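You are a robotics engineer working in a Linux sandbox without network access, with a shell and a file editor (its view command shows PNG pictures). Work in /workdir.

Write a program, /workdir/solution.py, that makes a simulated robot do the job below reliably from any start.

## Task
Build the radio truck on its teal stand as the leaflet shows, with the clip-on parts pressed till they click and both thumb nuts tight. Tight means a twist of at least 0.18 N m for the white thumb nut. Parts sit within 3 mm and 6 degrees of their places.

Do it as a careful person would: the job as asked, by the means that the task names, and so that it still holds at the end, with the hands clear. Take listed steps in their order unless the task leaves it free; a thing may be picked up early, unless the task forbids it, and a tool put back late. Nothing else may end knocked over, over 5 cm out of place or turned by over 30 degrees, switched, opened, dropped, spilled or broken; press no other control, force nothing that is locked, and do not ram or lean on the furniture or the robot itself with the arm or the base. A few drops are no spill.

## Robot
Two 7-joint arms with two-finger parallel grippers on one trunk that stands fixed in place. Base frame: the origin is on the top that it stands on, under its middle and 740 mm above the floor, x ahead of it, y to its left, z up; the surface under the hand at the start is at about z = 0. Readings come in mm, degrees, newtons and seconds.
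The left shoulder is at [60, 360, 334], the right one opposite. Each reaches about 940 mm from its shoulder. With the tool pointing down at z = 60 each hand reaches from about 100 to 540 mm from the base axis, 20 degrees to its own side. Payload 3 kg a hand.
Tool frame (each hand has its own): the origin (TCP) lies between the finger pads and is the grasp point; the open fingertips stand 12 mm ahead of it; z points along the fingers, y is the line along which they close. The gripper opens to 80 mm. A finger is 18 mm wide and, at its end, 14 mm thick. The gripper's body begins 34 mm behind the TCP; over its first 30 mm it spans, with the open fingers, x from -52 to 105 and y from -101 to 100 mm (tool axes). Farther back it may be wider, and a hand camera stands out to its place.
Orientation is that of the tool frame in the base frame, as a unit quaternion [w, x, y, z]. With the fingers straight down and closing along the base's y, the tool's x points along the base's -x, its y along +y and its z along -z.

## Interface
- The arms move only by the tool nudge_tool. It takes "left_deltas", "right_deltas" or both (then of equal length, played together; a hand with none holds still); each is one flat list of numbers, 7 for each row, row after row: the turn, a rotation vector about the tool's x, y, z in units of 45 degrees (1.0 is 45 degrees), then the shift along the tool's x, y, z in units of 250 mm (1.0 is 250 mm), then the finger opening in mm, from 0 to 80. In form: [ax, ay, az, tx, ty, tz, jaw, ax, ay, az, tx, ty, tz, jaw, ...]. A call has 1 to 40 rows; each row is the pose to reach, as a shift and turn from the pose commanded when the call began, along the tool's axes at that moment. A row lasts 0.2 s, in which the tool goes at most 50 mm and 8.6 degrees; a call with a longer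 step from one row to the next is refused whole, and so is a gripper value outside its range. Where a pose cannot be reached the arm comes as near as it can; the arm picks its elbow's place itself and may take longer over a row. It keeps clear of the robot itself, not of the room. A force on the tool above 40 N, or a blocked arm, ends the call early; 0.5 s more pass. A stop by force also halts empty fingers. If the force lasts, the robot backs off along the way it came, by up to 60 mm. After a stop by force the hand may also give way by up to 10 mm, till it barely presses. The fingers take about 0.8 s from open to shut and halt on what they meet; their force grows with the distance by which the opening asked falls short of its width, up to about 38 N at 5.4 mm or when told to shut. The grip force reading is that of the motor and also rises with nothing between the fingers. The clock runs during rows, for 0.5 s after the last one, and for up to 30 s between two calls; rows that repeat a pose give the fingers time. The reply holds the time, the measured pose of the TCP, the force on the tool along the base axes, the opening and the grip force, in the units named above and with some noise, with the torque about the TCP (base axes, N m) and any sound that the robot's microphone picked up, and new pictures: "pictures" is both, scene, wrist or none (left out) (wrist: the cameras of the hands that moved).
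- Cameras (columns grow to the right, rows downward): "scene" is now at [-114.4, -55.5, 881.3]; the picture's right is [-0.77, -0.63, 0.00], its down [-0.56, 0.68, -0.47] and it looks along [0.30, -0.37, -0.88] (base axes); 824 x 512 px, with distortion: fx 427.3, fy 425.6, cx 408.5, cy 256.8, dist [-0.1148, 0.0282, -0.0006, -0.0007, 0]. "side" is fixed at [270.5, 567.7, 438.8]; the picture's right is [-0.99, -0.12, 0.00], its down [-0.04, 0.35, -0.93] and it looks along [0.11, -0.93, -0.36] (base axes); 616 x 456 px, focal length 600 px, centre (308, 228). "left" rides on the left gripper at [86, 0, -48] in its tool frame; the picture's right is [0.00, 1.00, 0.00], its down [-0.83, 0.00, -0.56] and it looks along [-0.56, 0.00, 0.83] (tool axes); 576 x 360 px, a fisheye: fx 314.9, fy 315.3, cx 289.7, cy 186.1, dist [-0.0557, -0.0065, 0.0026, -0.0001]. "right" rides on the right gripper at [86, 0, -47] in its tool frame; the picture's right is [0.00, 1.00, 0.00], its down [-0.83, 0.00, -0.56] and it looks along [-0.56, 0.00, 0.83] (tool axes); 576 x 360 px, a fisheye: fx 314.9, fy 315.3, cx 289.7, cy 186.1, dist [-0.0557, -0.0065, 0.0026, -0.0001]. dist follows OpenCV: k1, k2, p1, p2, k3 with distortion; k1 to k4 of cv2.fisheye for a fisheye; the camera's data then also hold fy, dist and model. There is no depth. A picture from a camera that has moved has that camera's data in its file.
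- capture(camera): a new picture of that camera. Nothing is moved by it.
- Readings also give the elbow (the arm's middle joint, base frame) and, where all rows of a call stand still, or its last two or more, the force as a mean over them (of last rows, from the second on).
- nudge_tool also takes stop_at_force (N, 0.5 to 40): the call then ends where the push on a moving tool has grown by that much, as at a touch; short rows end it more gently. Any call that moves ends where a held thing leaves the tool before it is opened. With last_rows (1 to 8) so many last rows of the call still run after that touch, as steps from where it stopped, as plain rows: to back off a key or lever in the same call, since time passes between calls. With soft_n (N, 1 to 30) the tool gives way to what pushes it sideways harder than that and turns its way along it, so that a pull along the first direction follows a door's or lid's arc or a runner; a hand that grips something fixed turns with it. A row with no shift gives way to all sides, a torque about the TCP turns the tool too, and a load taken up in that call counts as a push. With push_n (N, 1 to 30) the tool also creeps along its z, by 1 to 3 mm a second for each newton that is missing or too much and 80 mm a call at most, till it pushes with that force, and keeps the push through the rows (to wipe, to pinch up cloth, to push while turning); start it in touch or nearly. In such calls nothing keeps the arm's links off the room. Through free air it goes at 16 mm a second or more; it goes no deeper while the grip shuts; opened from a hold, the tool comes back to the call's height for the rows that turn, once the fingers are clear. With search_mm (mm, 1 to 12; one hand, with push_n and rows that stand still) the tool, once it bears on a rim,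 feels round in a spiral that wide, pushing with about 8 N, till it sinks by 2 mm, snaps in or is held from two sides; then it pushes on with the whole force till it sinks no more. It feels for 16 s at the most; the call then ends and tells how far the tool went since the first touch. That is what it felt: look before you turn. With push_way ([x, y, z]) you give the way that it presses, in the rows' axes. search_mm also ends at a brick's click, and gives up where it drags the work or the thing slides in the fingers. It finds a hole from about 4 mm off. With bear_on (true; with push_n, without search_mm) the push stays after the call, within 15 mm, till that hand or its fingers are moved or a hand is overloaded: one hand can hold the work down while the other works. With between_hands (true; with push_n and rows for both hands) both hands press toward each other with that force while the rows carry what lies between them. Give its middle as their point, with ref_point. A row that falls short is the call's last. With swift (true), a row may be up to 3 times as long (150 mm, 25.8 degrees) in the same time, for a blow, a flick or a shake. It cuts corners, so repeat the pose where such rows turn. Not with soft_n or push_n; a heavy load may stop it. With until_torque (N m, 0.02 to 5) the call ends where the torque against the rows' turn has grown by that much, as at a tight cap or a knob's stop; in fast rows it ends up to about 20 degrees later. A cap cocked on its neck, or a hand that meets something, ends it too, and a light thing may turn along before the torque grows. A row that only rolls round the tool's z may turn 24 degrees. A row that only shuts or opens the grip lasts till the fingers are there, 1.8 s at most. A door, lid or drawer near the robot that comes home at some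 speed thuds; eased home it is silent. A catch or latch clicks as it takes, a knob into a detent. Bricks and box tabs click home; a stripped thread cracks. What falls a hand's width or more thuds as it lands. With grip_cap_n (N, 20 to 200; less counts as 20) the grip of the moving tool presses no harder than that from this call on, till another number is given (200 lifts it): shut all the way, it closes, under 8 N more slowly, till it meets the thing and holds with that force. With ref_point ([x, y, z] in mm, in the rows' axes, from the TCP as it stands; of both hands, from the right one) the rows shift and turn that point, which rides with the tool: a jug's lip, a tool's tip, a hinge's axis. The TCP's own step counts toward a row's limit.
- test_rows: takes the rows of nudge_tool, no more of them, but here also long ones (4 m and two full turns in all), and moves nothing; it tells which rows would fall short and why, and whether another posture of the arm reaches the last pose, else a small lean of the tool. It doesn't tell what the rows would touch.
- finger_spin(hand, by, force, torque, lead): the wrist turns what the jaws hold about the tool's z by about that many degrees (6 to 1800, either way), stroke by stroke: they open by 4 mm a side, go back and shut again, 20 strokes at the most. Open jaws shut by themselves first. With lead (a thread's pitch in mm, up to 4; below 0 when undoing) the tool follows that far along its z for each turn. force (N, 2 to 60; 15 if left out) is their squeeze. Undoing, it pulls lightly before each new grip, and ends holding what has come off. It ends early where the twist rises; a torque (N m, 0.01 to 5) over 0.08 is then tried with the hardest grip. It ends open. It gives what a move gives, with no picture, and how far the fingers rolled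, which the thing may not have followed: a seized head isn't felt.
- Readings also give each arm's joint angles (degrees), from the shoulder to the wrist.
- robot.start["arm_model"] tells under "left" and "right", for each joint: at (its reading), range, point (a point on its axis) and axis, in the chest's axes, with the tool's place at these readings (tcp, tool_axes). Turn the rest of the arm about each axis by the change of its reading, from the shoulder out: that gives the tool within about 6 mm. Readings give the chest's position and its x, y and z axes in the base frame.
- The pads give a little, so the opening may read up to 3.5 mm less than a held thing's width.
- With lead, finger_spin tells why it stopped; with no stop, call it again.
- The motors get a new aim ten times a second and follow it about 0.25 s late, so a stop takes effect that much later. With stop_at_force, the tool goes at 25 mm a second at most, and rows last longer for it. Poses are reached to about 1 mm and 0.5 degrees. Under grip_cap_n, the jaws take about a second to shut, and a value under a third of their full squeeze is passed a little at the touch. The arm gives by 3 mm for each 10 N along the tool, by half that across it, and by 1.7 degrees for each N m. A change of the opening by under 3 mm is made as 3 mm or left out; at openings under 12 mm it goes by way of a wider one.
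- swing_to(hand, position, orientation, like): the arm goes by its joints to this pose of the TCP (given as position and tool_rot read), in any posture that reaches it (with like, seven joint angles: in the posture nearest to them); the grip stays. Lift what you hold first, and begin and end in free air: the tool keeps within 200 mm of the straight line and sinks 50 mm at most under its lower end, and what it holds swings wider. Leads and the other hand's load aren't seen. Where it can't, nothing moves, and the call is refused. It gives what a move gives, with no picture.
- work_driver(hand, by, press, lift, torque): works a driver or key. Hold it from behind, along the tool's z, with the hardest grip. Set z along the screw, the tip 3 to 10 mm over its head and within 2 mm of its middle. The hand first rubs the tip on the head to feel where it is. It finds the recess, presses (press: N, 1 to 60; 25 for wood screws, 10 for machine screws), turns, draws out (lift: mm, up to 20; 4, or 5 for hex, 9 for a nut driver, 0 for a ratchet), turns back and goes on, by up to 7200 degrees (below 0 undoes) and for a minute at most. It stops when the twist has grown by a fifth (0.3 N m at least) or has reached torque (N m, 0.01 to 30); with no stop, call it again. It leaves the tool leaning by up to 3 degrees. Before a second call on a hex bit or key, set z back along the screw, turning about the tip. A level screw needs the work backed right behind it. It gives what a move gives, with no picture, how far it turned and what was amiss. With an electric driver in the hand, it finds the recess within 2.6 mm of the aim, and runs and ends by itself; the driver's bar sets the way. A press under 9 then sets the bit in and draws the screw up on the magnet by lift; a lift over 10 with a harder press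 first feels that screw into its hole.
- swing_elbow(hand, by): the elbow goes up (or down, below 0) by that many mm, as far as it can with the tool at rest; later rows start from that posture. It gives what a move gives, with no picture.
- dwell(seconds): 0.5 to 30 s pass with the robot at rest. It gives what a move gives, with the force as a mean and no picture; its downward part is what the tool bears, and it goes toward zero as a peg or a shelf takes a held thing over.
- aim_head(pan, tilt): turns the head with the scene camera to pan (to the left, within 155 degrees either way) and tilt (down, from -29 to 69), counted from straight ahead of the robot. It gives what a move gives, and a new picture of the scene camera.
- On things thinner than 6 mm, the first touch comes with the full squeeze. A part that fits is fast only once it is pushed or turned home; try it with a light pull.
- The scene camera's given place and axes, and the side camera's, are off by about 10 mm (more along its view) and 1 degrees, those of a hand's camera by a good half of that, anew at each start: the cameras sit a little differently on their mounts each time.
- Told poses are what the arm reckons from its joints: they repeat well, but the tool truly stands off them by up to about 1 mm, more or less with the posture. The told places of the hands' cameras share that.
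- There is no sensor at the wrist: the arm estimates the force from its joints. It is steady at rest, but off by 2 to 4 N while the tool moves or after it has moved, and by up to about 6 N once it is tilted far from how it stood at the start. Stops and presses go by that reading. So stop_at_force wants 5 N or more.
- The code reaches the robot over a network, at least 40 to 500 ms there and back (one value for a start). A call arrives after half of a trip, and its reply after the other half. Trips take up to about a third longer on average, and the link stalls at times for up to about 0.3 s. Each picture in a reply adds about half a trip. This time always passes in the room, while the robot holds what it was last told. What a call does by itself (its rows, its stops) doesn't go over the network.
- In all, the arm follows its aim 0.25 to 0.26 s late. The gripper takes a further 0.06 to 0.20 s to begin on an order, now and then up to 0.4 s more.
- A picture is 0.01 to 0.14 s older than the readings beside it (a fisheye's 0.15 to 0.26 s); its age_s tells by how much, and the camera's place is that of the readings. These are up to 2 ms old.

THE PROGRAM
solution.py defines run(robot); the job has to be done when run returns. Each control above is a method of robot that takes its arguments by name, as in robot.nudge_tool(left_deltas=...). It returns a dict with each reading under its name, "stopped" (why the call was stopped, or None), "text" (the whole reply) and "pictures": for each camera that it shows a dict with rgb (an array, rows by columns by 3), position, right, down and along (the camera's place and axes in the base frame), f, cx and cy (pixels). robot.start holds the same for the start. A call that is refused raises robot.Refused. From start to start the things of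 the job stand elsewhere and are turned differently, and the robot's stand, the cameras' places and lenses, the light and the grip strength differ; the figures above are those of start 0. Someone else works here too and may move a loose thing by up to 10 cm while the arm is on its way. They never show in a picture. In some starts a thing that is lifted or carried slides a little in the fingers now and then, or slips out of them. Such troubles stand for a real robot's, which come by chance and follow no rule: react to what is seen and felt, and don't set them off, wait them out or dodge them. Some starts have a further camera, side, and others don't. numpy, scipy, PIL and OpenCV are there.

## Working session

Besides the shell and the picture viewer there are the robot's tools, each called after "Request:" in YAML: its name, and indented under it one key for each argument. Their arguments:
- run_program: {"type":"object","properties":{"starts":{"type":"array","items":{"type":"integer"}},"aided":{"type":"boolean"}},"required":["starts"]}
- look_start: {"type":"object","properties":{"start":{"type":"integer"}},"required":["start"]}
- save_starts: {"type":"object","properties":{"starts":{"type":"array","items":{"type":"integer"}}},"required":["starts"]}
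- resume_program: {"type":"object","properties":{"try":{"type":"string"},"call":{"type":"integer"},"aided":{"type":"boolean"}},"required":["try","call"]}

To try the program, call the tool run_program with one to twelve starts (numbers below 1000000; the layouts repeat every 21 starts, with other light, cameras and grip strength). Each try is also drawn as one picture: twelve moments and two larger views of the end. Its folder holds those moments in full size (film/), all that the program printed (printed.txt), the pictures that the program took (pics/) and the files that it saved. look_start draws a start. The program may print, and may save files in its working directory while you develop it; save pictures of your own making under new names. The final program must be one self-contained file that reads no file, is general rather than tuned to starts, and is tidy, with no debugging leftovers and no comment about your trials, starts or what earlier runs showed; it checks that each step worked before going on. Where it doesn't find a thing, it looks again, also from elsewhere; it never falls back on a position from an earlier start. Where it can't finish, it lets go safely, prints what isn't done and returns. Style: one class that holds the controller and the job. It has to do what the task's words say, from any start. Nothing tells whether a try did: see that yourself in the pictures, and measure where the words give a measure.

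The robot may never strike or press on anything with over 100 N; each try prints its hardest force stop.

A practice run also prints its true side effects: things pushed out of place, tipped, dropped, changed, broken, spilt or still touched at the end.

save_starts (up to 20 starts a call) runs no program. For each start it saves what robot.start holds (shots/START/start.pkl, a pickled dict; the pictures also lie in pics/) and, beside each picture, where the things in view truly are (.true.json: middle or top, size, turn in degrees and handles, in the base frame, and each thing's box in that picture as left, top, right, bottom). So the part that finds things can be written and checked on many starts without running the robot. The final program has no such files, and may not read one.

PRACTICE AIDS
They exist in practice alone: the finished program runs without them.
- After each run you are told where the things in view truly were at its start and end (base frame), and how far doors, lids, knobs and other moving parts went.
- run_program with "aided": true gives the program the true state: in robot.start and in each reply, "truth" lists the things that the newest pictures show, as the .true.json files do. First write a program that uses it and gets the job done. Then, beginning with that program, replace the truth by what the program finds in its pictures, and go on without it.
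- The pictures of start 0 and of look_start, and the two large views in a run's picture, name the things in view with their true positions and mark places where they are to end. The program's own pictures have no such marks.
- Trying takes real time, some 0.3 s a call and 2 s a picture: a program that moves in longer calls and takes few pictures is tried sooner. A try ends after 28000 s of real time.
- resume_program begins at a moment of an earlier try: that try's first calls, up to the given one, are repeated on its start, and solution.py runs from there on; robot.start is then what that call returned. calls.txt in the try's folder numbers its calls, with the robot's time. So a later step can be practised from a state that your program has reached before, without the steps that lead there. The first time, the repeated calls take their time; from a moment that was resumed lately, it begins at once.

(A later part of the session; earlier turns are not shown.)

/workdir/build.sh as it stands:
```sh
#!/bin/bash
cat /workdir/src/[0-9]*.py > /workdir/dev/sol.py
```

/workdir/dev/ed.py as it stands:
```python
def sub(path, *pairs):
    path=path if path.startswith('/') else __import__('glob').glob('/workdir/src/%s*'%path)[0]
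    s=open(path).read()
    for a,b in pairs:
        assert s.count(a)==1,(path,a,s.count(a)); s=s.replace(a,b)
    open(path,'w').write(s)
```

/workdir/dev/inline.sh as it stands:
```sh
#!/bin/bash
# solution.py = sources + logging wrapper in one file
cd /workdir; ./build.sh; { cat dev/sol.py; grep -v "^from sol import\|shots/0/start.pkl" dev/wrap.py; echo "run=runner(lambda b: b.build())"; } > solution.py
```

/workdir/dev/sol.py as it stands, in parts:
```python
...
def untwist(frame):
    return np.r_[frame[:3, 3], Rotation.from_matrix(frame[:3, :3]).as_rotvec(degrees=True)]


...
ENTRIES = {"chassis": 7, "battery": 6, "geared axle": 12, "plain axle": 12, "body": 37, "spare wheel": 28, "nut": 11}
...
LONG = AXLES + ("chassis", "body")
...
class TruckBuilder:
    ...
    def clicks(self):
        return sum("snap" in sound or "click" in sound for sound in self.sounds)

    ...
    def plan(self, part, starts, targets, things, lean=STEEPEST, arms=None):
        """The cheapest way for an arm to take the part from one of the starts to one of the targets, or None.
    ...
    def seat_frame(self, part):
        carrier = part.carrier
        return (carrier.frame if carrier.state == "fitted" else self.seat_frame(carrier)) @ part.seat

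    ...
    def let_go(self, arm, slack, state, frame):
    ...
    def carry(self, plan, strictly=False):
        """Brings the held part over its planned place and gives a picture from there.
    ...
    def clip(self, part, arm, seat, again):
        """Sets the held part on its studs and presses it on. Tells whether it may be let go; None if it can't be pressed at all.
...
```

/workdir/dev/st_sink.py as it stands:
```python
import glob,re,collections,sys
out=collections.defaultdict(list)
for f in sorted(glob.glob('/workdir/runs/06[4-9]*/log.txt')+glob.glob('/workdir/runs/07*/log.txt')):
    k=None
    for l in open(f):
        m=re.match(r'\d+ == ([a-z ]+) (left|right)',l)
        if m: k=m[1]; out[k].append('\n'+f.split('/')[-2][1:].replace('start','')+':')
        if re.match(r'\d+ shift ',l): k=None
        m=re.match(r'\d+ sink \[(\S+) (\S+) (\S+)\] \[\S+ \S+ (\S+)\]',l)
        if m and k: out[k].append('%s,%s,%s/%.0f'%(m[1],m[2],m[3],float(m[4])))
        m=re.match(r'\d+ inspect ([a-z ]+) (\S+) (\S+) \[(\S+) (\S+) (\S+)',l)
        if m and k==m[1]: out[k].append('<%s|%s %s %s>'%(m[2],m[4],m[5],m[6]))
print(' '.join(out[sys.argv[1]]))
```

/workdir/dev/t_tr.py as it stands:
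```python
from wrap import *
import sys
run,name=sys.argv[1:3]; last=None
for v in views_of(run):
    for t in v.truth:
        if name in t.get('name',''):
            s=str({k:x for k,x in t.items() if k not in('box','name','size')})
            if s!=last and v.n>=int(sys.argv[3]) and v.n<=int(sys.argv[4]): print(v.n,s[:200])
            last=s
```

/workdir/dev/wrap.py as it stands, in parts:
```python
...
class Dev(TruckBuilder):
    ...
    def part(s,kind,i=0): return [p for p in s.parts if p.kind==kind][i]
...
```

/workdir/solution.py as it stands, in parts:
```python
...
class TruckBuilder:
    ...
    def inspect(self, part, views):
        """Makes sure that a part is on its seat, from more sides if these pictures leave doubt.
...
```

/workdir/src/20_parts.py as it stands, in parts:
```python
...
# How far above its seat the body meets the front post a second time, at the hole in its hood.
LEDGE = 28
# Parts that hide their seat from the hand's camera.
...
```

```bash
cd /workdir/dev; cat > e5.py <<'E'
from ed import sub
sub('75_',
("""                if caught < (2.6 if level < 3 else 1.5) and not""","""                if caught < (2.6 if level < 3 and part.kind != "battery" else 1.5) and not"""),
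("""        arm, entry, view = plan.arm, ENTRIES.get(part.kind, 4), self.carry(plan, part.kind in LONG and part.tries < 6)
        if not view:
            return None
""","""        arm, entry, clicks = plan.arm, ENTRIES.get(part.kind, 4), self.clicks()
        view = self.carry(plan, part.kind in LONG and part.tries < 6)
        if not view:
            return None
"""),
("""                    self.let_go(arm, plan.slack, "fitted", self.seat_frame(part))
                return""","""                    self.let_go(arm, plan.slack, "fitted", self.seat_frame(part))
                    part.home = self.clicks() > clicks
                return"""),
("""        part.home = self.clicks() > clicks
        return part.home or (sunk and""","""        return self.clicks() > clicks or (sunk and"""))
sub('50_',
("""    def clicks(self):
        return sum("snap" in sound or "click" in sound for sound in self.sounds)
""","""    def clicks(self):
        \"\"\"How many clips have been heard to take, less those heard to come off again.\"\"\"
        return sum(sound.count("snap") + sound.count("click") - sound.count("pop") for sound in self.sounds)
"""))
sub('55_',
("""            play = np.clip(untwist(inv(seat) @ frame), -1.5, 1.5) * [1, 1, 0, 0, 0, 1]
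""","""            play = np.clip(untwist(inv(seat) @ frame), -1.5, 1.5) * [1, 1, 0, 0, 0, 1] * (part.kind != "battery")
"""))
E
../py e5.py; cd ..; ./build.sh; awk '$1>=905 && $1<=1012' runs/075_start121/log.txt | grep -v carrier | cut -c1-330; cd dev; ../py t_tr.py 075_start121 "roll bar" 925 1010 | cut -c1-150; ../py t_tr.py 075_start121 "body" 925 1010 | cut -c1-150
```

```text
908 found roll bar 1.48 [152.5 -156.9 5.4] [1.0 0.0 -0.1]
908 seek roll bar 11 []
908 shift roll bar left 1.18 3.70 [190.55 10.08]
910 place roll bar 0.85 [-0.0 -0.1 -0.1 -0.1 0.1 -0.0] 6
912 place roll bar 0.71 [0.2 -0.1 -0.0 -0.2 -0.1 0.0] 7
914 shut 49.10 50.60 32.80 [0.4 0.1 0.1 -0.1 -0.0 -0.2]
919 same roll bar 1 
924 == roll bar right 3.70 [10 0 33 73 0 164] 8.00 4.00 [48 48]
929 place roll bar 1.18 [0.1 -1.8 1.4 -0.6 0.1 0.1] 1
931 place roll bar 1.24 [-0.2 1.3 -1.4 0.5 0.1 -0.1] 1
933 shut 49.10 50.60 32.00 [0.3 0.5 0.0 -0.1 0.0 0.0]
939 same roll bar 1 
945 pecks [2.4 2.8 2.4 3.0 2.9 2.9 2.7 2.7 2.9 2.4 2.4 2.5 2.3 2.8 2.7 2.7 2.8 2.9 2.6 2.8 2.6 2.3 2.4 2.4 3.0 2.9 3.0 2.9 2.9 3.0 2.9 2.9 2.9 2.7 2.8 1.0] at [-0.1 0.2 0.1]
946 pushed [0.0 0.0 -0.2] 7.70
947    heard: snap
947 pushed [-0.2 0.1 -1.4] 14.80
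949 clear 0 0 [-1.9 inf -1.5 inf -1.5 inf -1.2 inf -1.2 inf]
951 -- seat 1 1559s
951 == seat left 0.82 [3 0 17 0 16 0] 8.00 4.00 [16 15]
956 place seat 0.88 [-0.1 -0.2 -0.3 -0.0 -0.0 -0.5] 6
958 place seat 0.89 [0.1 0.0 -0.0 0.0 -0.1 -0.1] 7
960 shut 33.50 33.80 31.30 [-0.6 -0.7 -0.1 -0.1 0.1 -0.0]
965 SLID [-1.6 4.3 0.0]
965 same seat 1 
971 pecks [0.62] at [0.3 0.7 0.0]
972 pushed [-0.1 -0.4 -1.5] 4.50
973 pushed [0.1 -0.4 -2.0] 12.40
974    heard: snap
974 pushed [-0.1 -0.5 -2.9] 17.00
976 clear 0 0 [-3.8 inf -3.5 inf -3.5 inf -3.1 inf -3.1 inf]
978 -- exhaust 1 1592s
978 == exhaust right 2.49 [-10 0 20 0 -48 0] 8.00 4.00 [41 48]
983 place exhaust 0.62 [0.0 -1.8 1.6 -1.7 -0.0 0.0] 1
985 place exhaust 0.70 [0.0 0.1 -0.8 0.4 -0.0 -0.0] 2
987 shut 13.00 14.00 31.60 [-0.0 -0.2 0.2 -0.1 0.1 0.1]
993 same exhaust 1 
1001   stopped nudge row 20 (right hand): touch [0.4 0.8 3.8]
1002 pecks [5.5 5.5 5.9 2.7] at [1.3 -0.4 0.0]
1003 pushed [0.0 0.3 0.0] 13.90
1004    heard: snap
1004 pushed [0.0 -0.1 -1.0] 24.90
1006 clear 0 0 [-2.2 inf -1.8 inf -1.8 inf -1.5 inf -1.2 inf]
1008 -- aerial 1 1633s
1008 == aerial left 2.11 [8 0 19 0 32 0] 8.00 4.00 [31 32]
1012 place aerial 0.95 [0.1 -0.5 -0.1 -0.1 -0.0 0.2] 6
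929 {'centre': [205.0, 36.0, 6.0], 'yaw': 60.0, 'tilt': 97, 'foot_top_z': [-6.0, 19.0]}
934 {'centre': [205.0, 36.0, 7.0], 'yaw': 56.0, 'tilt': 97, 'foot_top_z': [-6.0, 19.0]}
939 {'centre': [325.0, -151.0, 161.0], 'yaw': 91.0, 'tilt': 1, 'foot_top_z': [131.0, 191.0]}
941 {'centre': [325.0, -153.0, 129.0], 'yaw': 91.0, 'tilt': 1, 'foot_top_z': [99.0, 159.0]}
943 {'centre': [325.0, -151.0, 111.0], 'yaw': 92.0, 'tilt': 1, 'foot_top_z': [81.0, 141.0]}
956 {'centre': [325.0, -151.0, 100.0], 'yaw': 91.0, 'tilt': 0, 'foot_top_z': [70.0, 130.0]}
```

```bash
cd /workdir; awk '$1>=655 && $1<=800' runs/075_start130/log.txt | grep -v carrier | cut -c1-150 | head -70;  awk '$1>=515 && $1<=556' runs/075_start121/log.txt | cut -c1-150; cd dev;  ../py t_tr.py 075_start121 "body" 525 660 | cut -c1-150 | head -20; ../py t_tr.py 075_start121 "chassis" 500 660 | cut -c1-150 | head
```

```text
657 clear 0 0 [-1.2 inf -0.8 inf -0.8 inf -0.5 inf -0.5 inf]
659 -- body 1 817s
659 shift body right 0.27 1.80 [339.05 -591.96]
662 place body 1.15 [0.0 -0.1 -0.2 -0.0 0.0 0.0] 6
664 place body 1.11 [-0.0 -0.1 0.1 0.1 -0.1 -0.0] 7
666 shut 55.40 55.40 33.60 [-0.1 0.1 -0.1 0.1 -0.0 -0.2]
672 same body 0.79 
677 == body right 1.80 [7 0 16 -37 0 176] 8.00 4.00 [23 24]
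685 inspect battery 0.10 0.83 [0.3 -1.2 0.1 0.1 0.1 0.0]
685 inspect geared axle 1.42 0.82 [-0.7 -0.2 -1.3 -0.2 -0.1 0.5]
685 inspect plain axle 1.04 0.78 [-0.4 -0.6 -1.6 0.0 -0.2 -0.7]
690 place body 1.05 [-2.2 -0.2 -0.4 -0.1 0.0 -0.2] 1
692 place body 1.01 [0.2 -0.2 -0.8 -0.0 0.2 -0.1] 2
694 shut 55.40 55.40 33.90 [0.3 0.1 0.4 -0.0 -0.2 -0.2]
700 same body 0.64 
706   stopped nudge row 4 (right hand): touch [0.8 -0.1 1.1]
706 sink [-0.0 0.5 4.2] [0.8 -0.1 1.1]
708 sink [-0.3 0.7 0.3] [0.7 3.9 0.2]
709 tipped [3 4 3 2 1 0 5 31 47 52 50 40 43 37 32 26]
710   stopped nudge row 5 (right hand): touch [1.2 0.6 2.6]
710 sink [0.3 0.5 2.1] [1.2 0.6 2.6]
712   stopped nudge row 3 (right hand): touch [0.8 2.9 2.0]
712 sink [-0.1 0.1 1.9] [0.8 2.9 2.0]
714   stopped nudge row 3 (right hand): touch [2.4 1.3 0.9]
714 sink [0.1 -0.1 2.2] [2.4 1.3 0.9]
718   stopped nudge row 3 (right hand): touch [0.2 2.5 0.6]
718 sink [0.2 0.6 4.0] [0.2 2.5 0.6]
720   stopped nudge row 2 (right hand): touch [0.0 2.3 1.8]
720 sink [0.1 -0.6 4.0] [0.0 2.3 1.8]
722   stopped nudge row 2 (right hand): touch [-0.1 2.1 0.7]
722 sink [-0.7 0.2 4.2] [-0.1 2.1 0.7]
726   stopped nudge row 3 (right hand): touch [0.2 0.5 1.8]
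726 sink [0.3 0.6 4.1] [0.2 0.5 1.8]
728   stopped nudge row 2 (right hand): touch [1.6 1.9 1.9]
728 sink [0.6 0.1 4.2] [1.6 1.9 1.9]
730 sink [-0.6 0.2 0.9] [-1.6 4.8 0.4]
731 tipped [3 4 4 3 1 7 25 24 20 17 16 19 24 26 27 28]
732   stopped nudge row 5 (right hand): touch [0.7 3.1 2.4]
732 sink [-1.0 0.5 2.3] [0.7 3.1 2.4]
734   stopped nudge row 3 (right hand): touch [0.5 3.5 -1.0]
734 sink [0.2 0.5 1.9] [0.5 3.5 -1.0]
736   stopped nudge row 3 (right hand): touch [2.1 0.3 0.3]
736 sink [-0.2 -0.0 2.1] [2.1 0.3 0.3]
738 put back
747 -- body 2 941s
747 shift body right 1.65 1.05 [205.95 -23.06]
749 place body 1.06 [-0.9 -0.6 -0.4 0.1 -0.2 -0.3] 1
751 place body 1.07 [0.1 -0.1 0.1 0.1 0.1 -0.0] 2
753 shut 55.40 55.40 33.60 [-0.0 -0.1 0.0 -0.1 -0.0 -0.0]
760 same body 0.61 
765 == body left 0.75 [-10 0 14 0 0 0] 8.00 4.00 [0 0]
775 inspect battery 0.40 0.93 [-0.5 0.2 -0.1 -0.1 0.7 -0.4]
775 inspect geared axle 0.40 0.87 [0.1 -0.4 -0.3 -0.2 -0.1 0.3]
775 inspect plain axle 0.12 0.75 [-0.1 -0.5 -0.1 -0.0 -0.0 -0.8]
779 place body 1.13 [0.7 1.0 -0.4 -0.0 0.2 0.1] 1
781 place body 1.00 [0.1 0.1 -0.3 0.1 -0.1 0.0] 2
783 shut 55.40 55.40 33.90 [0.3 -0.1 0.2 0.0 -0.0 -0.0]
788 same body 0.96 
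794 sink [-0.0 0.1 0.5] [0.9 -0.2 -0.2]
795 tipped [5 9 11 19 23 31 40 41 33 1 1 4 5 10 6 7]
796 sink [0.3 -0.3 -0.1] [-2.0 0.2 1.1]
797 tipped [4 6 7 12 17 21 29 33 26 5 6 4 8 13 9 11]
798 sink [0.5 0.0 0.5] [-0.4 -1.1 -0.8]
799 clear 0 0 [-4.0 inf -3.7 inf -3.7 inf -3.3 inf -3.3 inf]
519 clear 0 0 [-2.1 inf -1.6 inf -1.8 inf -1.2 inf -1.4 inf]
521 -- body 1 726s
521 == body right 0.87 [8 0 17 -25 0 178] 8.00 4.00 [15 15]
529 carrier [1.0 0.8 1.1 -0.0 0.4 0.4] 0.46 778
529 inspect battery 0.69 0.92 [0.7 -0.3 -0.4 -0.4 -0.5 -0.4]
529 carrier [1.0 0.8 1.1 -0.0 0.4 0.4] 0.46 778
529 inspect geared axle 1.05 0.88 [-0.5 0.3 -1.0 -0.2 -0.0 -0.4]
529 carrier [1.0 0.8 1.1 -0.0 0.4 0.4] 0.46 778
529 inspect plain axle 1.01 0.81 [-0.6 -0.7 -1.5 -0.0 0.1 0.4]
534 place body 1.18 [-0.7 -0.6 -0.3 -0.1 0.1 -0.4] 1
536 place body 1.07 [0.5 0.1 -0.7 0.0 0.6 -0.0] 2
538 shut 55.40 55.40 32.10 [-0.4 0.4 -0.1 0.1 0.1 -0.1]
544 same body 0.73 
544 carrier [1.0 0.8 1.1 -0.0 0.4 0.4] 0.46 778
546 carrier [1.0 0.9 1.0 0.0 0.4 0.3] 0.47 775
548 carrier [1.0 0.9 1.1 0.0 0.4 0.2] 0.47 773
550 sink [-0.2 -0.1 0.0] [-0.2 -1.3 -0.2]
551 tipped [5 4 2 0 4 3 10 36 42 39 32 26 21 18 18 15]
552   stopped nudge row 5 (right hand): touch [-0.9 -1.7 -0.9]
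552 sink [-0.0 0.4 2.7] [-0.9 -1.7 -0.9]
554   stopped nudge row 3 (right hand): touch [-1.4 -1.3 0.0]
554 sink [0.1 0.3 2.5] [-1.4 -1.3 0.0]
556   stopped nudge row 3 (right hand): touch [-0.6 -1.0 -1.3]
556 sink [-0.1 0.2 2.5] [-0.6 -1.0 -1.3]
544 {'centre': [325.0, -198.0, 150.0], 'yaw': -90.0, 'tilt': 0, 'foot_top_z': [132.0, 169.0]}
546 {'centre': [326.0, -199.0, 137.0], 'yaw': -90.0, 'tilt': 0, 'foot_top_z': [118.0, 156.0]}
548 {'centre': [326.0, -199.0, 119.0], 'yaw': -90.0, 'tilt': 0, 'foot_top_z': [100.0, 138.0]}
551 {'centre': [326.0, -199.0, 107.0], 'yaw': -90.0, 'tilt': 0, 'foot_top_z': [88.0, 125.0]}
558 {'centre': [327.0, -200.0, 119.0], 'yaw': -90.0, 'tilt': 0, 'foot_top_z': [102.0, 137.0]}
561 {'centre': [326.0, -200.0, 107.0], 'yaw': -90.0, 'tilt': 0, 'foot_top_z': [89.0, 125.0]}
568 {'centre': [326.0, -200.0, 119.0], 'yaw': -90.0, 'tilt': 0, 'foot_top_z': [101.0, 137.0]}
571 {'centre': [326.0, -199.0, 107.0], 'yaw': -90.0, 'tilt': 0, 'foot_top_z': [90.0, 125.0]}
578 {'centre': [327.0, -200.0, 119.0], 'yaw': -90.0, 'tilt': 0, 'foot_top_z': [101.0, 137.0]}
591 {'centre': [309.0, -595.0, 18.0], 'yaw': -151.0, 'tilt': 0, 'foot_top_z': [0.0, 36.0]}
624 {'centre': [309.0, -594.0, 18.0], 'yaw': -150.0, 'tilt': 0, 'foot_top_z': [0.0, 36.0]}
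643 {'centre': [326.0, -199.0, 151.0], 'yaw': -90.0, 'tilt': 1, 'foot_top_z': [132.0, 170.0]}
645 {'centre': [327.0, -200.0, 138.0], 'yaw': -90.0, 'tilt': 1, 'foot_top_z': [119.0, 156.0]}
647 {'centre': [326.0, -200.0, 120.0], 'yaw': -90.0, 'tilt': 1, 'foot_top_z': [101.0, 138.0]}
650 {'centre': [326.0, -200.0, 108.0], 'yaw': -90.0, 'tilt': 1, 'foot_top_z': [89.0, 126.0]}
656 {'centre': [326.0, -199.0, 99.0], 'yaw': -90.0, 'tilt': 0, 'foot_top_z': [81.0, 117.0]}
525 {'centre': [325.0, -200.0, 67.0], 'yaw': -90.0, 'tilt': 0, 'foot_top_z': [34.0, 99.0]}
650 {'centre': [325.0, -200.0, 67.0], 'yaw': -90.0, 'tilt': 0, 'foot_top_z': [34.0, 100.0]}
656 {'centre': [325.0, -200.0, 67.0], 'yaw': -90.0, 'tilt': 0, 'foot_top_z': [34.0, 99.0]}
```

```bash
cd /workdir/dev; ../py st_sink.py body | cut -c1-420; grep -n "def spiral" -A6 ../src/*.py | cut -c1-170
```

```text
64_0: -0.7,-0.1,-0.2/0 0.1,0.4,1.8/1 0.2,0.3,1.4/4 <4.71|0.3 -0.0 1.0> <3.98|-0.1 0.7 1.5> 
64_10: -0.0,-0.1,0.1/-1 0.1,0.3,0.2/-1 <1.53|0.3 -0.3 -1.0> 
64_2: 0.6,0.2,2.1/4 -0.2,0.4,0.3/-1 0.0,0.8,25.8/1 0.0,0.6,25.5/2 0.3,-0.4,-0.1/0 -0.0,0.2,25.6/2 -0.0,0.1,25.3/2 -0.1,-0.5,-0.0/2 0.2,0.3,25.6/2 0.1,-0.1,25.5/2 
64_2: -0.3,0.0,-0.1/0 0.1,0.2,-0.2/-2 <2.93|-0.1 -1.5 -0.3> 
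64_3: -0.3,-0.2,-0.4/4 -0.2,-0.2,-0.2/4 <2.29|-0.3 -0.5 -1.5> 
66_27: 
66_27: 0.0,-0.5,0.3/2 0.0,-0.3,17.2/2 0.0,-0.5,17.0/3 -0.2,0.5,0.1/-2 -0.3,0.0,-0.4/2 <4.62|-1.1 3.2 0.4> <4.72|-0.7 1.7 -0.4> 
66_27: 
66_27: 0.1,-0.2,-0.0/0 0.2,-0.4,25.0/1 0.2,-0.7,25.0/1 -0.4,0.3,-0.0/1 0.4,-0.3,24.8/0 -0.4,-0.3,1.0/1 <5.23|-0.2 2.0 -0.2> <4.99|-0.3 1.6 -0.7> 
66_27: 
66_29: 0.2,-0.7,-0.2/1 0.4,-0.2,27.8/-0 -0.0,0.1,1.5/3 <1.91|1.0 1.0 -1.4> 
66_32: 
66_32: -0.0,0.1,0.4/-1 0.4,0.5,0.5/0 <1.14|0.4 -0.5 -0.4> 
66_33: -0.2,0.1,0.2/2 0.0,0.1,0.1/0 <3.89|0.0 -2.3 -2.0> 
66_34: -0.2,0.2,-0.2/1 0.4,0.1,0.3/0 <2.47|-1.7 0.8 -1.1> 
66_35: 0.2,-0.1,-0.3/-0 0.2,-0.0,-0.1/-1 <3.36|-0.2 1.4 -0.8> 
67_42: -0.1,0.3,0.1/-1 0.1,-0.1,0.1/1 -0.6,-0.0,0.4/0 <1.64|-1.5 -0.4 -1.3> 
67_45: -0.5,0.2,-0.2/2 0.1,0.3,0.1/1 0.1,0.3,-0.2/2 <1.49|-0.7 -0.2 -1.1> 
67_48: -0.2,-0.1,0.3/1 0.2,-0.4,1.3/4 -0.1,0.3,0.5/3 <1.45|0.9 1.4 -1.1> 
67_54: 0.1,0.5,0.1/0 0.0,0.6,0.9/3 0.1,0.1,1.2/3 <1.62|-0.0 1.0 -1.4> 
67_56: 0.5,-1.3,2.0/6 -0.1,0.6,0.1/-2 -0.8,-0.9,2.3/2 -0.6,-0.2,1.3/4 -0.2,-0.6,1.5/4 0.7,-1.7,1.9/3 0.5,-0.8,2.6/6 0.3,-0.6,2.8/5 -0.1,-0.9,2.2/5 -0.2,0.0,0.6/1 -0.9,0.4,2.7/2 -0.5,-0.5,2.8/2 -0.5,-0.5,2.8/1 
67_56: 0.5,-0.5,3.1/3 0.2,-1.7,1.8/4 -0.1,-1.1,2.1/4 0.4,-0.2,4.2/2 -0.0,-1.1,2.5/4 -0.1,-1.1,2.1/4 0.3,0.1,4.1/1 0.2,-1.2,2.3/4 0.1,-0.8,1.7/2 
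67_56: -0.3,0.6,3.8/1 0.5,-0.4,1.8/4 0.3,0.4,4.4/4 0.4,-0.2,4.5/3 0.2,-1.1,1.0/4 0.2,-0.9,8.5/3 0.5,-0.6,8.6/4 -0.4,1.7,0.2/5 -0.2,0.9,1.7/3 -0.3,0.9,1.6/3 <2.27|0.6 -0.7 -1.4> 
70_57: -0.3,-0.2,0.1/2 0.4,-0.2,0.1/0 -0.4,0.0,0.5/1 <1.60|0.6 -0.7 -1.1> 
70_58: 
70_58: -0.1,-0.1,-0.0/-3 -0.0,0.1,-0.0/-3 -0.0,0.4,0.1/-2 <1.04|-1.1 -0.5 -0.6> 
70_59: 0.7,0.5,0.4/0 0.2,0.2,0.3/-0 0.4,0.3,-0.1/0 <1.11|-0.7 0.6 -0.9> 
70_60: 0.1,0.3,0.1/-0 0.1,0.1,0.7/-2 0.4,-0.2,0.4/0 <2.29|0.3 0.7 -2.0> 
70_73: -0.2,0.2,-0.1/-3 -0.1,-0.0,-0.0/-2 -0.1,-0.0,0.3/-3 <0.68|0.6 -0.4 -0.6> 
70_77: 0.5,0.8,-0.0/1 0.2,0.0,-0.2/-0 -0.1,0.2,-0.4/1 <2.07|-2.2 -0.4 -1.7> 
71_43: 0.6,-0.2,1.4/6 -0.0,0.3,-0.3/1 -0.0,-0.2,9.4/0 -0.0,-0.3,6.4/-0 0.7,-0.0,1.3/4 0.5,0.3,2.1/5 0.6,-0.2,2.7/5 0.3,0.3,2.8/0 0.2,-0.4,0.6/2 -0.3,0.1,0.5/3 -0.1,0.3,-0.0/2 <1.67|0.4 -0.1 -1.5> 
71_61: -0.2,-0.0,0.1/-1 0.4,-0.4,-0.2/-1 -0.1,-0.0,-0.1/0 <3.06|0.8 0.8 -2.0> 
71_76: -0.4,-0.5,0.2/-0 -0.1,-0.5,-0.4/1 -0.2,0.1,0.5/-1 <2.08|1.4 -1.2 -1.2> 
71_79: 0.1,0.5,0.1/-1 0.1,0.0,-0.2/1 -0.5,0.1,0.2/2 <1.26|-0.3 -0.0 -0.2> 
71_80: 0.4,0.0,0.5/0 0.1,0.2,0.3/-2 0.4,0.1,0.6/-0 <1.30|-0.8 -0.5 -0.6> 
71_94: -0.4,-0.2,-0.4/0 -0.1,0.1,-0.3/-1 -0.2,-0.2,0.3/1 <0.83|0.6 -0.4 -0.7> 
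72_105: 0.1,-0.0,0.4/1 0.4,-0.5,0.3/-1 -0.2,-0.4,0.1/0 <1.26|2.8 -1.5 -0.7> 
72_107: 0.5,0.2,0.1/1 -0.1,0.3,-0.1/2 0.2,0.3,0.5/1 0.2,0.4,0.1/1 0.2,0.0,0.3/1 0.3,0.1,0.2/0 <1.90|-0.9 0.2 -0.9> 
72_108: -0.0,0.1,-0.0/0 0.1,0.2,0.4/0 -0.1,0.1,-0.0/1 <0.54|-1.5 0.8 -0.1> 
72_110: 0.3,0.9,2.4/0 0.1,-0.1,0.9/1 0.4,0.1,0.5/2 0.1,0.2,-0.0/1 <0.94|-0.3 -0.1 -0.7> 
72_113: 0.3,-0.7,0.1/0 0.1,0.1,0.4/1 -0.1,-0.2,0.0/1 <1.38|0.3 0.3 -1.2> 
72_119: 0.4,-0.6,6.8/1 -0.1,0.0,6.8/3 -0.6,-0.6,-0.3/1 0.3,-1.2,4.5/2 -0.3,-0.5,0.3/0 0.3,-0.5,1.3/2 <2.10|-1.8 0.4 -1.2> 
73_111: -0.2,0.3,-0.0/-1 -0.5,-0.4,0.6/0 -0.0,-0.2,0.1/0 <2.41|1.2 0.6 -0.9> 
73_112: 0.2,-0.4,0.1/1 -0.0,-0.0,0.9/4 -0.0,-0.0,0.2/0 0.2,-0.2,0.4/0 0.6,-0.4,0.1/1 0.5,-0.1,0.5/0 0.6,-1.4,1.6/3 0.2,0.0,0.1/0 -0.0,-0.1,0.2/1 0.2,-0.4,0.2/-0 -0.0,-0.1,-0.4/0 
73_112: -0.3,-0.1,-0.2/-0 -0.2,0.2,0.4/0 0.3,-0.1,-0.3/-1 <2.18|-0.7 0.3 -1.7> 
73_114: -0.5,-0.1,-0.0/2 -0.2,0.3,-0.2/2 0.2,-0.2,0.1/-0 <1.27|-0.3 -0.3 -1.1> 
73_116: 0.4,-0.1,-0.8/-1 0.1,-0.0,-0.1/0 0.2,-0.2,-0.3/-0 <2.32|-0.1 0.7 -1.4> 
73_117: 0.3,-0.2,-0.6/-0 0.3,0.0,-0.4/-1 0.3,-0.4,0.1/0 <1.14|0.4 0.2 -0.9> 
75_121: -0.2,-0.1,0.0/-0 -0.0,0.4,2.7/-1 0.1,0.3,2.5/0 -0.1,0.2,2.5/-1 -0.0,-0.3,0.3/-1 -0.1,0.2,2.5/-0 0.1,-0.2,2.4/-2 -0.1,-0.1,2.6/1 -0.2,0.3,0.3/-1 0.1,0.4,2.8/-0 0.0,-0.1,2.8/-2 0.1,0.2,2.6/-0 
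75_121: 
75_121: 0.1,-0.0,0.1/0 -0.4,0.5,2.4/-1 0.1,0.4,1.6/1 -0.7,0.5,0.1/2 0.1,0.2,0.4/0 <2.68|-1.0 0.7 -1.2> 
75_130: -0.0,0.5,4.2/1 -0.3,0.7,0.3/0 0.3,0.5,2.1/3 -0.1,0.1,1.9/2 0.1,-0.1,2.2/1 0.2,0.6,4.0/1 0.1,-0.6,4.0/2 -0.7,0.2,4.2/1 0.3,0.6,4.1/2 0.6,0.1,4.2/2 -0.6,0.2,0.9/0 -1.0,0.5,2.3/2 0.2,0.5,1.9/-1 -0.2,-0.0,2.1/0 
75_130: -0.0,0.1,0.5/-0 0.3,-0.3,-0.1/1 0.5,0.0,0.5/-1 <0.79|-0.5 -0.1 -0.3> 
75_133: 0.2,0.3,-0.1/1 0.1,0.1,-0.1/0 -0.4,-0.2,0.1/-0 <3.39|-0.1 0.3 0.1> 
75_138: 0.6,0.1,0.7/1 0.3,0.2,0.6/1 -0.3,-0.0,0.0/2 <1.70|-0.6 0.3 -1.1> 
75_141: 0.2,0.0,0.2/0 0.1,0.2,-0.2/-0 0.1,-0.3,0.1/-3 <1.13|0.3 -0.2 -1.0> 
75_144: 0.0,0.4,0.3/1 0.0,0.1,-0.4/0 -0.5,0.0,-0.3/1 <1.28|-1.0 -0.7 -0.9>
../src/10_geo.py:60:def spiral(radius):
../src/10_geo.py-61-    """Level shifts that wind outward to the radius and end in the middle."""
../src/10_geo.py-62-    shares = np.r_[np.arange(1, 25) / 24, 0]
../src/10_geo.py-63-    return [shift(*radius * share ** 0.7 * np.array([np.cos(19 * share), np.sin(19 * share)])) for share in shares]
../src/10_geo.py-64-
../src/10_geo.py-65-
../src/10_geo.py-66-def box(x0, x1, y0, y1, z0, z1, colour):
```

```bash
cd /workdir; sed -i 's/^LEDGE = 28$/LEDGE = 25.5/' src/20_parts.py; grep -n "^LEDGE" src/20_parts.py; dev/inline.sh; ./py -c "import ast;ast.parse(open('/workdir/solution.py').read())"
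```

```text
189:LEDGE = 25.5
```

Request:
run_program:
  starts: [127,124,139,122,136,132]
  aided: true

```text
start 127: the program ran to its end; ended at 4491 s after 1804 calls; force stops 0; side effects: none; picture: runs/076_start127/film.png
truly, at the start (base frame, mm): truck chassis middle [195.0, -251.0, 33.0], turned 110.0 degrees; truck battery middle [469.0, 296.0, 9.0], turned -65.0 degrees; plain axle middle [124.0, 156.0, 27.0], turned -150.0 degrees; geared axle middle [359.0, 279.0, 27.0], turned -130.0 degrees; truck body middle [342.0, -358.0, 18.0], turned 83.0 degrees; spare wheel middle [403.0, 153.0, 9.0], turned -148.0 degrees; truck motor middle [425.0, 62.0, 10.0], turned 23.0 degrees; radio receiver middle [214.0, 17.0, 8.0], turned 114.0 degrees; truck bumper middle [328.0, -166.0, 7.0], turned -1.0 degrees; bull bar middle [434.0, -66.0, 13.0], turned -112.0 degrees; white thumb nut middle [402.0, -2.0, 7.0], turned 54.0 degrees; white thumb nut middle [182.0, -33.0, 7.0], turned -31.0 degrees; truck seat middle [243.0, -70.0, 17.0], turned -95.0 degrees; roll bar middle [219.0, 302.0, 6.0], turned 157.0 degrees; truck aerial middle [469.0, 158.0, 46.0], turned -107.0 degrees; exhaust stack middle [295.0, 126.0, 7.0], turned 124.0 degrees
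truly, at the end (base frame, mm): truck chassis middle [325.0, 0.0, 67.0], turned -90.0 degrees; truck battery middle [325.0, 10.0, 51.0], turned -90.0 degrees; plain axle middle [324.0, -71.0, 53.0], turned -90.0 degrees; geared axle middle [325.0, 72.0, 53.0], turned -90.0 degrees; truck body middle [325.0, 1.0, 74.0], turned -90.0 degrees; spare wheel middle [325.0, 90.0, 79.0], turned 33.0 degrees; truck motor middle [328.0, 58.0, 52.0], turned -90.0 degrees; radio receiver middle [325.0, -37.0, 50.0], turned 91.0 degrees; truck bumper middle [325.0, 115.0, 49.0], turned -90.0 degrees; bull bar middle [325.0, -114.0, 62.0], turned -90.0 degrees; white thumb nut middle [325.0, -90.0, 95.0], turned -113.0 degrees; white thumb nut middle [325.0, 90.0, 95.0], turned 180.0 degrees; truck seat middle [325.0, 11.0, 91.0], turned -90.0 degrees; roll bar middle [325.0, 48.0, 100.0], turned 90.0 degrees; truck aerial middle [340.0, -53.0, 134.0], turned 56.0 degrees; exhaust stack middle [308.0, -53.0, 109.0], turned -29.0 degrees
The chassis slipped out of the fingers.
The beacon slipped out of the fingers.
Not fitted: beacon
calls 1804 3159 s cpu 268 MB 554

start 124: the program ran to its end; ended at 2258 s after 973 calls; force stops 1, the hardest at 40 N; side effects: none; picture: runs/076_start124/film.png
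truly, at the start (base frame, mm): truck chassis middle [101.0, -175.0, 33.0], turned -44.0 degrees; truck battery middle [551.0, 239.0, 9.0], turned -133.0 degrees; plain axle middle [285.0, 256.0, 27.0], turned -86.0 degrees; geared axle middle [121.0, 116.0, 27.0], turned -153.0 degrees; truck body middle [314.0, -388.0, 18.0], turned -65.0 degrees; spare wheel middle [402.0, 190.0, 9.0], turned 25.0 degrees; truck motor middle [259.0, -79.0, 10.0], turned -171.0 degrees; radio receiver middle [207.0, 137.0, 8.0], turned 101.0 degrees; truck bumper middle [327.0, 110.0, 7.0], turned -118.0 degrees; bull bar middle [183.0, -28.0, 13.0], turned 4.0 degrees; white thumb nut middle [355.0, -117.0, 7.0], turned 112.0 degrees; white thumb nut middle [449.0, -126.0, 7.0], turned -55.0 degrees; truck seat middle [459.0, -319.0, 17.0], turned -52.0 degrees; roll bar middle [427.0, 11.0, 6.0], turned -128.0 degrees; truck aerial middle [384.0, 87.0, 46.0], turned -116.0 degrees; exhaust stack middle [194.0, 263.0, 7.0], turned -89.0 degrees
truly, at the end (base frame, mm): truck chassis middle [325.0, 0.0, 67.0], turned -90.0 degrees; truck battery middle [325.0, 10.0, 51.0], turned 91.0 degrees; plain axle middle [325.0, -72.0, 53.0], turned -89.0 degrees; geared axle middle [325.0, 72.0, 53.0], turned -89.0 degrees; truck body middle [325.0, 0.0, 74.0], turned -90.0 degrees; spare wheel middle [325.0, 89.0, 79.0], turned 176.0 degrees; truck motor middle [328.0, 57.0, 52.0], turned -90.0 degrees; radio receiver middle [325.0, -37.0, 50.0], turned -90.0 degrees; truck bumper middle [325.0, 114.0, 49.0], turned -91.0 degrees; bull bar middle [324.0, -115.0, 62.0], turned -91.0 degrees; white thumb nut middle [325.0, 90.0, 95.0], turned 171.0 degrees; white thumb nut middle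 [325.0, -90.0, 95.0], turned 121.0 degrees; truck seat middle [325.0, 10.0, 91.0], turned -91.0 degrees; roll bar middle [325.0, 47.0, 100.0], turned 91.0 degrees; truck aerial middle [340.0, -54.0, 134.0], turned -87.0 degrees; exhaust stack middle [308.0, -54.0, 109.0], turned -41.0 degrees
The truck is built.
calls 973 1568 s cpu 243 MB 554

start 139: the program ran to its end; ended at 2236 s after 999 calls; force stops 0; side effects: none; picture: runs/076_start139/film.png
truly, at the start (base frame, mm): truck chassis middle [231.0, -328.0, 33.0], turned -91.0 degrees; truck battery middle [422.0, -165.0, 9.0], turned 53.0 degrees; plain axle middle [438.0, 19.0, 27.0], turned -91.0 degrees; geared axle middle [111.0, 129.0, 27.0], turned -174.0 degrees; truck body middle [335.0, -428.0, 18.0], turned -97.0 degrees; spare wheel middle [236.0, -23.0, 9.0], turned -18.0 degrees; truck motor middle [412.0, 107.0, 10.0], turned -92.0 degrees; radio receiver middle [65.0, -210.0, 8.0], turned -11.0 degrees; truck bumper middle [474.0, -283.0, 7.0], turned 168.0 degrees; bull bar middle [614.0, -447.0, 13.0], turned 132.0 degrees; white thumb nut middle [481.0, -116.0, 7.0], turned 28.0 degrees; white thumb nut middle [335.0, 66.0, 7.0], turned -137.0 degrees; truck seat middle [133.0, -242.0, 17.0], turned -156.0 degrees; roll bar middle [348.0, 168.0, 6.0], turned -6.0 degrees; truck aerial middle [454.0, 156.0, 46.0], turned -88.0 degrees; exhaust stack middle [276.0, 108.0, 7.0], turned 142.0 degrees
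truly, at the end (base frame, mm): truck chassis middle [325.0, -100.0, 67.0], turned -90.0 degrees; truck battery middle [325.0, -90.0, 51.0], turned 90.0 degrees; plain axle middle [325.0, -172.0, 53.0], turned -89.0 degrees; geared axle middle [325.0, -28.0, 53.0], turned -90.0 degrees; truck body middle [325.0, -98.0, 74.0], turned -90.0 degrees; spare wheel middle [325.0, -11.0, 79.0], turned 74.0 degrees; truck motor middle [328.0, -42.0, 52.0], turned -89.0 degrees; radio receiver middle [325.0, -137.0, 50.0], turned -90.0 degrees; truck bumper middle [325.0, 15.0, 49.0], turned -90.0 degrees; bull bar middle [326.0, -214.0, 62.0], turned -89.0 degrees; white thumb nut middle [325.0, -10.0, 95.0], turned -150.0 degrees; white thumb nut middle [326.0, -190.0, 95.0], turned 57.0 degrees; truck seat middle [325.0, -88.0, 91.0], turned -90.0 degrees; roll bar middle [325.0, -51.0, 100.0], turned 89.0 degrees; truck aerial middle [341.0, -152.0, 134.0], turned -168.0 degrees; exhaust stack middle [309.0, -152.0, 109.0], turned -59.0 degrees
The truck is built.
calls 998 1632 s cpu 286 MB 567

start 122: the program ran to its end; ended at 1990 s after 859 calls; force stops 0; side effects: none; picture: runs/076_start122/film.png
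truly, at the start (base frame, mm): truck chassis middle [201.0, -204.0, 33.0], turned -106.0 degrees; truck battery middle [448.0, -68.0, 9.0], turned -159.0 degrees; plain axle middle [207.0, 171.0, 27.0], turned -135.0 degrees; geared axle middle [387.0, 282.0, 27.0], turned -91.0 degrees; truck body middle [324.0, -278.0, 18.0], turned -88.0 degrees; spare wheel middle [322.0, 183.0, 9.0], turned -76.0 degrees; truck motor middle [478.0, 67.0, 10.0], turned 27.0 degrees; radio receiver middle [417.0, -324.0, 8.0], turned -146.0 degrees; truck bumper middle [477.0, 132.0, 7.0], turned 144.0 degrees; bull bar middle [205.0, -26.0, 13.0], turned 77.0 degrees; white thumb nut middle [107.0, 133.0, 7.0], turned -34.0 degrees; white thumb nut middle [408.0, 83.0, 7.0], turned -102.0 degrees; truck seat middle [409.0, -163.0, 17.0], turned 172.0 degrees; roll bar middle [428.0, 8.0, 6.0], turned -19.0 degrees; truck aerial middle [448.0, 187.0, 46.0], turned -70.0 degrees; exhaust stack middle [104.0, -10.0, 7.0], turned 6.0 degrees
truly, at the end (base frame, mm): truck chassis middle [325.0, 1.0, 67.0], turned -90.0 degrees; truck battery middle [325.0, 11.0, 51.0], turned -90.0 degrees; plain axle middle [325.0, -71.0, 53.0], turned 89.0 degrees; geared axle middle [326.0, 72.0, 53.0], turned -90.0 degrees; truck body middle [325.0, 2.0, 74.0], turned -91.0 degrees; spare wheel middle [326.0, 90.0, 79.0], turned -111.0 degrees; truck motor middle [329.0, 58.0, 52.0], turned -90.0 degrees; radio receiver middle [325.0, -36.0, 50.0], turned -91.0 degrees; truck bumper middle [326.0, 115.0, 49.0], turned -91.0 degrees; bull bar middle [325.0, -114.0, 62.0], turned -90.0 degrees; white thumb nut middle [326.0, 91.0, 95.0], turned 132.0 degrees; white thumb nut middle [325.0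, -90.0, 95.0], turned -156.0 degrees; truck seat middle [325.0, 12.0, 91.0], turned -90.0 degrees; roll bar middle [326.0, 49.0, 100.0], turned 89.0 degrees; truck aerial middle [341.0, -52.0, 134.0], turned -71.0 degrees; exhaust stack middle [309.0, -52.0, 109.0], turned -50.0 degrees
The truck is built.
calls 859 1424 s cpu 203 MB 551

start 136: the program ran to its end; ended at 3018 s after 1265 calls; force stops 0; side effects: none; picture: runs/076_start136/film.png
truly, at the start (base frame, mm): truck chassis middle [247.0, -359.0, 33.0], turned -81.0 degrees; truck battery middle [477.0, 31.0, 9.0], turned 41.0 degrees; plain axle middle [358.0, 174.0, 27.0], turned 178.0 degrees; geared axle middle [119.0, 196.0, 27.0], turned 22.0 degrees; truck body middle [346.0, -268.0, 18.0], turned -91.0 degrees; spare wheel middle [500.0, 310.0, 9.0], turned -143.0 degrees; truck motor middle [283.0, 253.0, 10.0], turned 130.0 degrees; radio receiver middle [125.0, -32.0, 8.0], turned -87.0 degrees; truck bumper middle [499.0, -318.0, 7.0], turned 161.0 degrees; bull bar middle [431.0, -208.0, 13.0], turned 91.0 degrees; white thumb nut middle [446.0, -35.0, 7.0], turned 172.0 degrees; white thumb nut middle [16.0, -257.0, 7.0], turned 1.0 degrees; truck seat middle [325.0, -107.0, 17.0], turned -168.0 degrees; roll bar middle [250.0, -25.0, 6.0], turned -108.0 degrees; truck aerial middle [408.0, 260.0, 46.0], turned -88.0 degrees; exhaust stack middle [259.0, 156.0, 7.0], turned -38.0 degrees
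truly, at the end (base frame, mm): truck chassis middle [325.0, 0.0, 67.0], turned -91.0 degrees; truck battery middle [325.0, 10.0, 51.0], turned 89.0 degrees; plain axle middle [325.0, -72.0, 53.0], turned -91.0 degrees; geared axle middle [326.0, 72.0, 53.0], turned -91.0 degrees; truck body middle [325.0, 1.0, 74.0], turned -91.0 degrees; spare wheel middle [326.0, 89.0, 79.0], turned 127.0 degrees; truck motor middle [329.0, 57.0, 52.0], turned -91.0 degrees; radio receiver middle [325.0, -37.0, 50.0], turned -91.0 degrees; truck bumper middle [326.0, 114.0, 49.0], turned -91.0 degrees; bull bar middle [324.0, -115.0, 62.0], turned -90.0 degrees; white thumb nut middle [326.0, 90.0, 95.0], turned -142.0 degrees; white thumb nut middle [324.0, -90.0, 95.0], turned 147.0 degrees; truck seat middle [325.0, 11.0, 91.0], turned -91.0 degrees; roll bar middle [326.0, 48.0, 100.0], turned 90.0 degrees; truck aerial middle [341.0, -53.0, 134.0], turned -75.0 degrees; exhaust stack middle [309.0, -53.0, 109.0], turned -47.0 degrees
The truck is built.
calls 1265 2351 s cpu 786 MB 614

start 132: the program ran to its end; ended at 3753 s after 1746 calls; force stops 0; side effects: none; picture: runs/076_start132/film.png
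truly, at the start (base frame, mm): truck chassis middle [202.0, -655.0, 33.0], turned 96.0 degrees; truck battery middle [153.0, 54.0, 9.0], turned -68.0 degrees; plain axle middle [433.0, 15.0, 27.0], turned 47.0 degrees; geared axle middle [15.0, -164.0, 27.0], turned 133.0 degrees; truck body middle [291.0, -527.0, 18.0], turned -92.0 degrees; spare wheel middle [282.0, -54.0, 9.0], turned -122.0 degrees; truck motor middle [369.0, -346.0, 10.0], turned 140.0 degrees; radio receiver middle [427.0, -251.0, 8.0], turned 105.0 degrees; truck bumper middle [161.0, -99.0, 7.0], turned 176.0 degrees; bull bar middle [395.0, -464.0, 13.0], turned 23.0 degrees; white thumb nut middle [99.0, -521.0, 7.0], turned 7.0 degrees; white thumb nut middle [178.0, -265.0, 7.0], turned -5.0 degrees; truck seat middle [402.0, -596.0, 17.0], turned -20.0 degrees; roll bar middle [397.0, -176.0, 6.0], turned -167.0 degrees; truck aerial middle [424.0, -117.0, 46.0], turned -94.0 degrees; exhaust stack middle [224.0, 51.0, 7.0], turned -130.0 degrees
truly, at the end (base frame, mm): truck chassis middle [275.0, -250.0, 67.0], turned -91.0 degrees; truck battery middle [276.0, -241.0, 51.0], turned -91.0 degrees; plain axle middle [273.0, -322.0, 53.0], turned -91.0 degrees; geared axle middle [277.0, -179.0, 53.0], turned -90.0 degrees; truck body middle [291.0, -527.0, 18.0], turned -92.0 degrees; spare wheel middle [282.0, -54.0, 9.0], turned -122.0 degrees; truck motor middle [279.0, -193.0, 52.0], turned -90.0 degrees; radio receiver middle [275.0, -287.0, 50.0], turned -91.0 degrees; truck bumper middle [277.0, -136.0, 49.0], turned -91.0 degrees; bull bar middle [384.0, 0.0, 6.0], turned 60.0 degrees; white thumb nut middle [99.0, -521.0, 7.0], turned 7.0 degrees; white thumb nut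 middle [355.0, -59.0, 7.0], turned -140.0 degrees; truck seat middle [402.0, -596.0, 17.0], turned -20.0 degrees; roll bar middle [416.0, -404.0, 6.0], turned -120.0 degrees; truck aerial middle [424.0, -117.0, 46.0], turned -94.0 degrees; exhaust stack middle [224.0, 51.0, 7.0], turned -130.0 degrees
Not fitted: bull bar, body, spare wheel, nut, nut, roll bar, seat, exhaust, aerial, cab, beacon, beacon
calls 1742 2657 s cpu 828 MB 559
```

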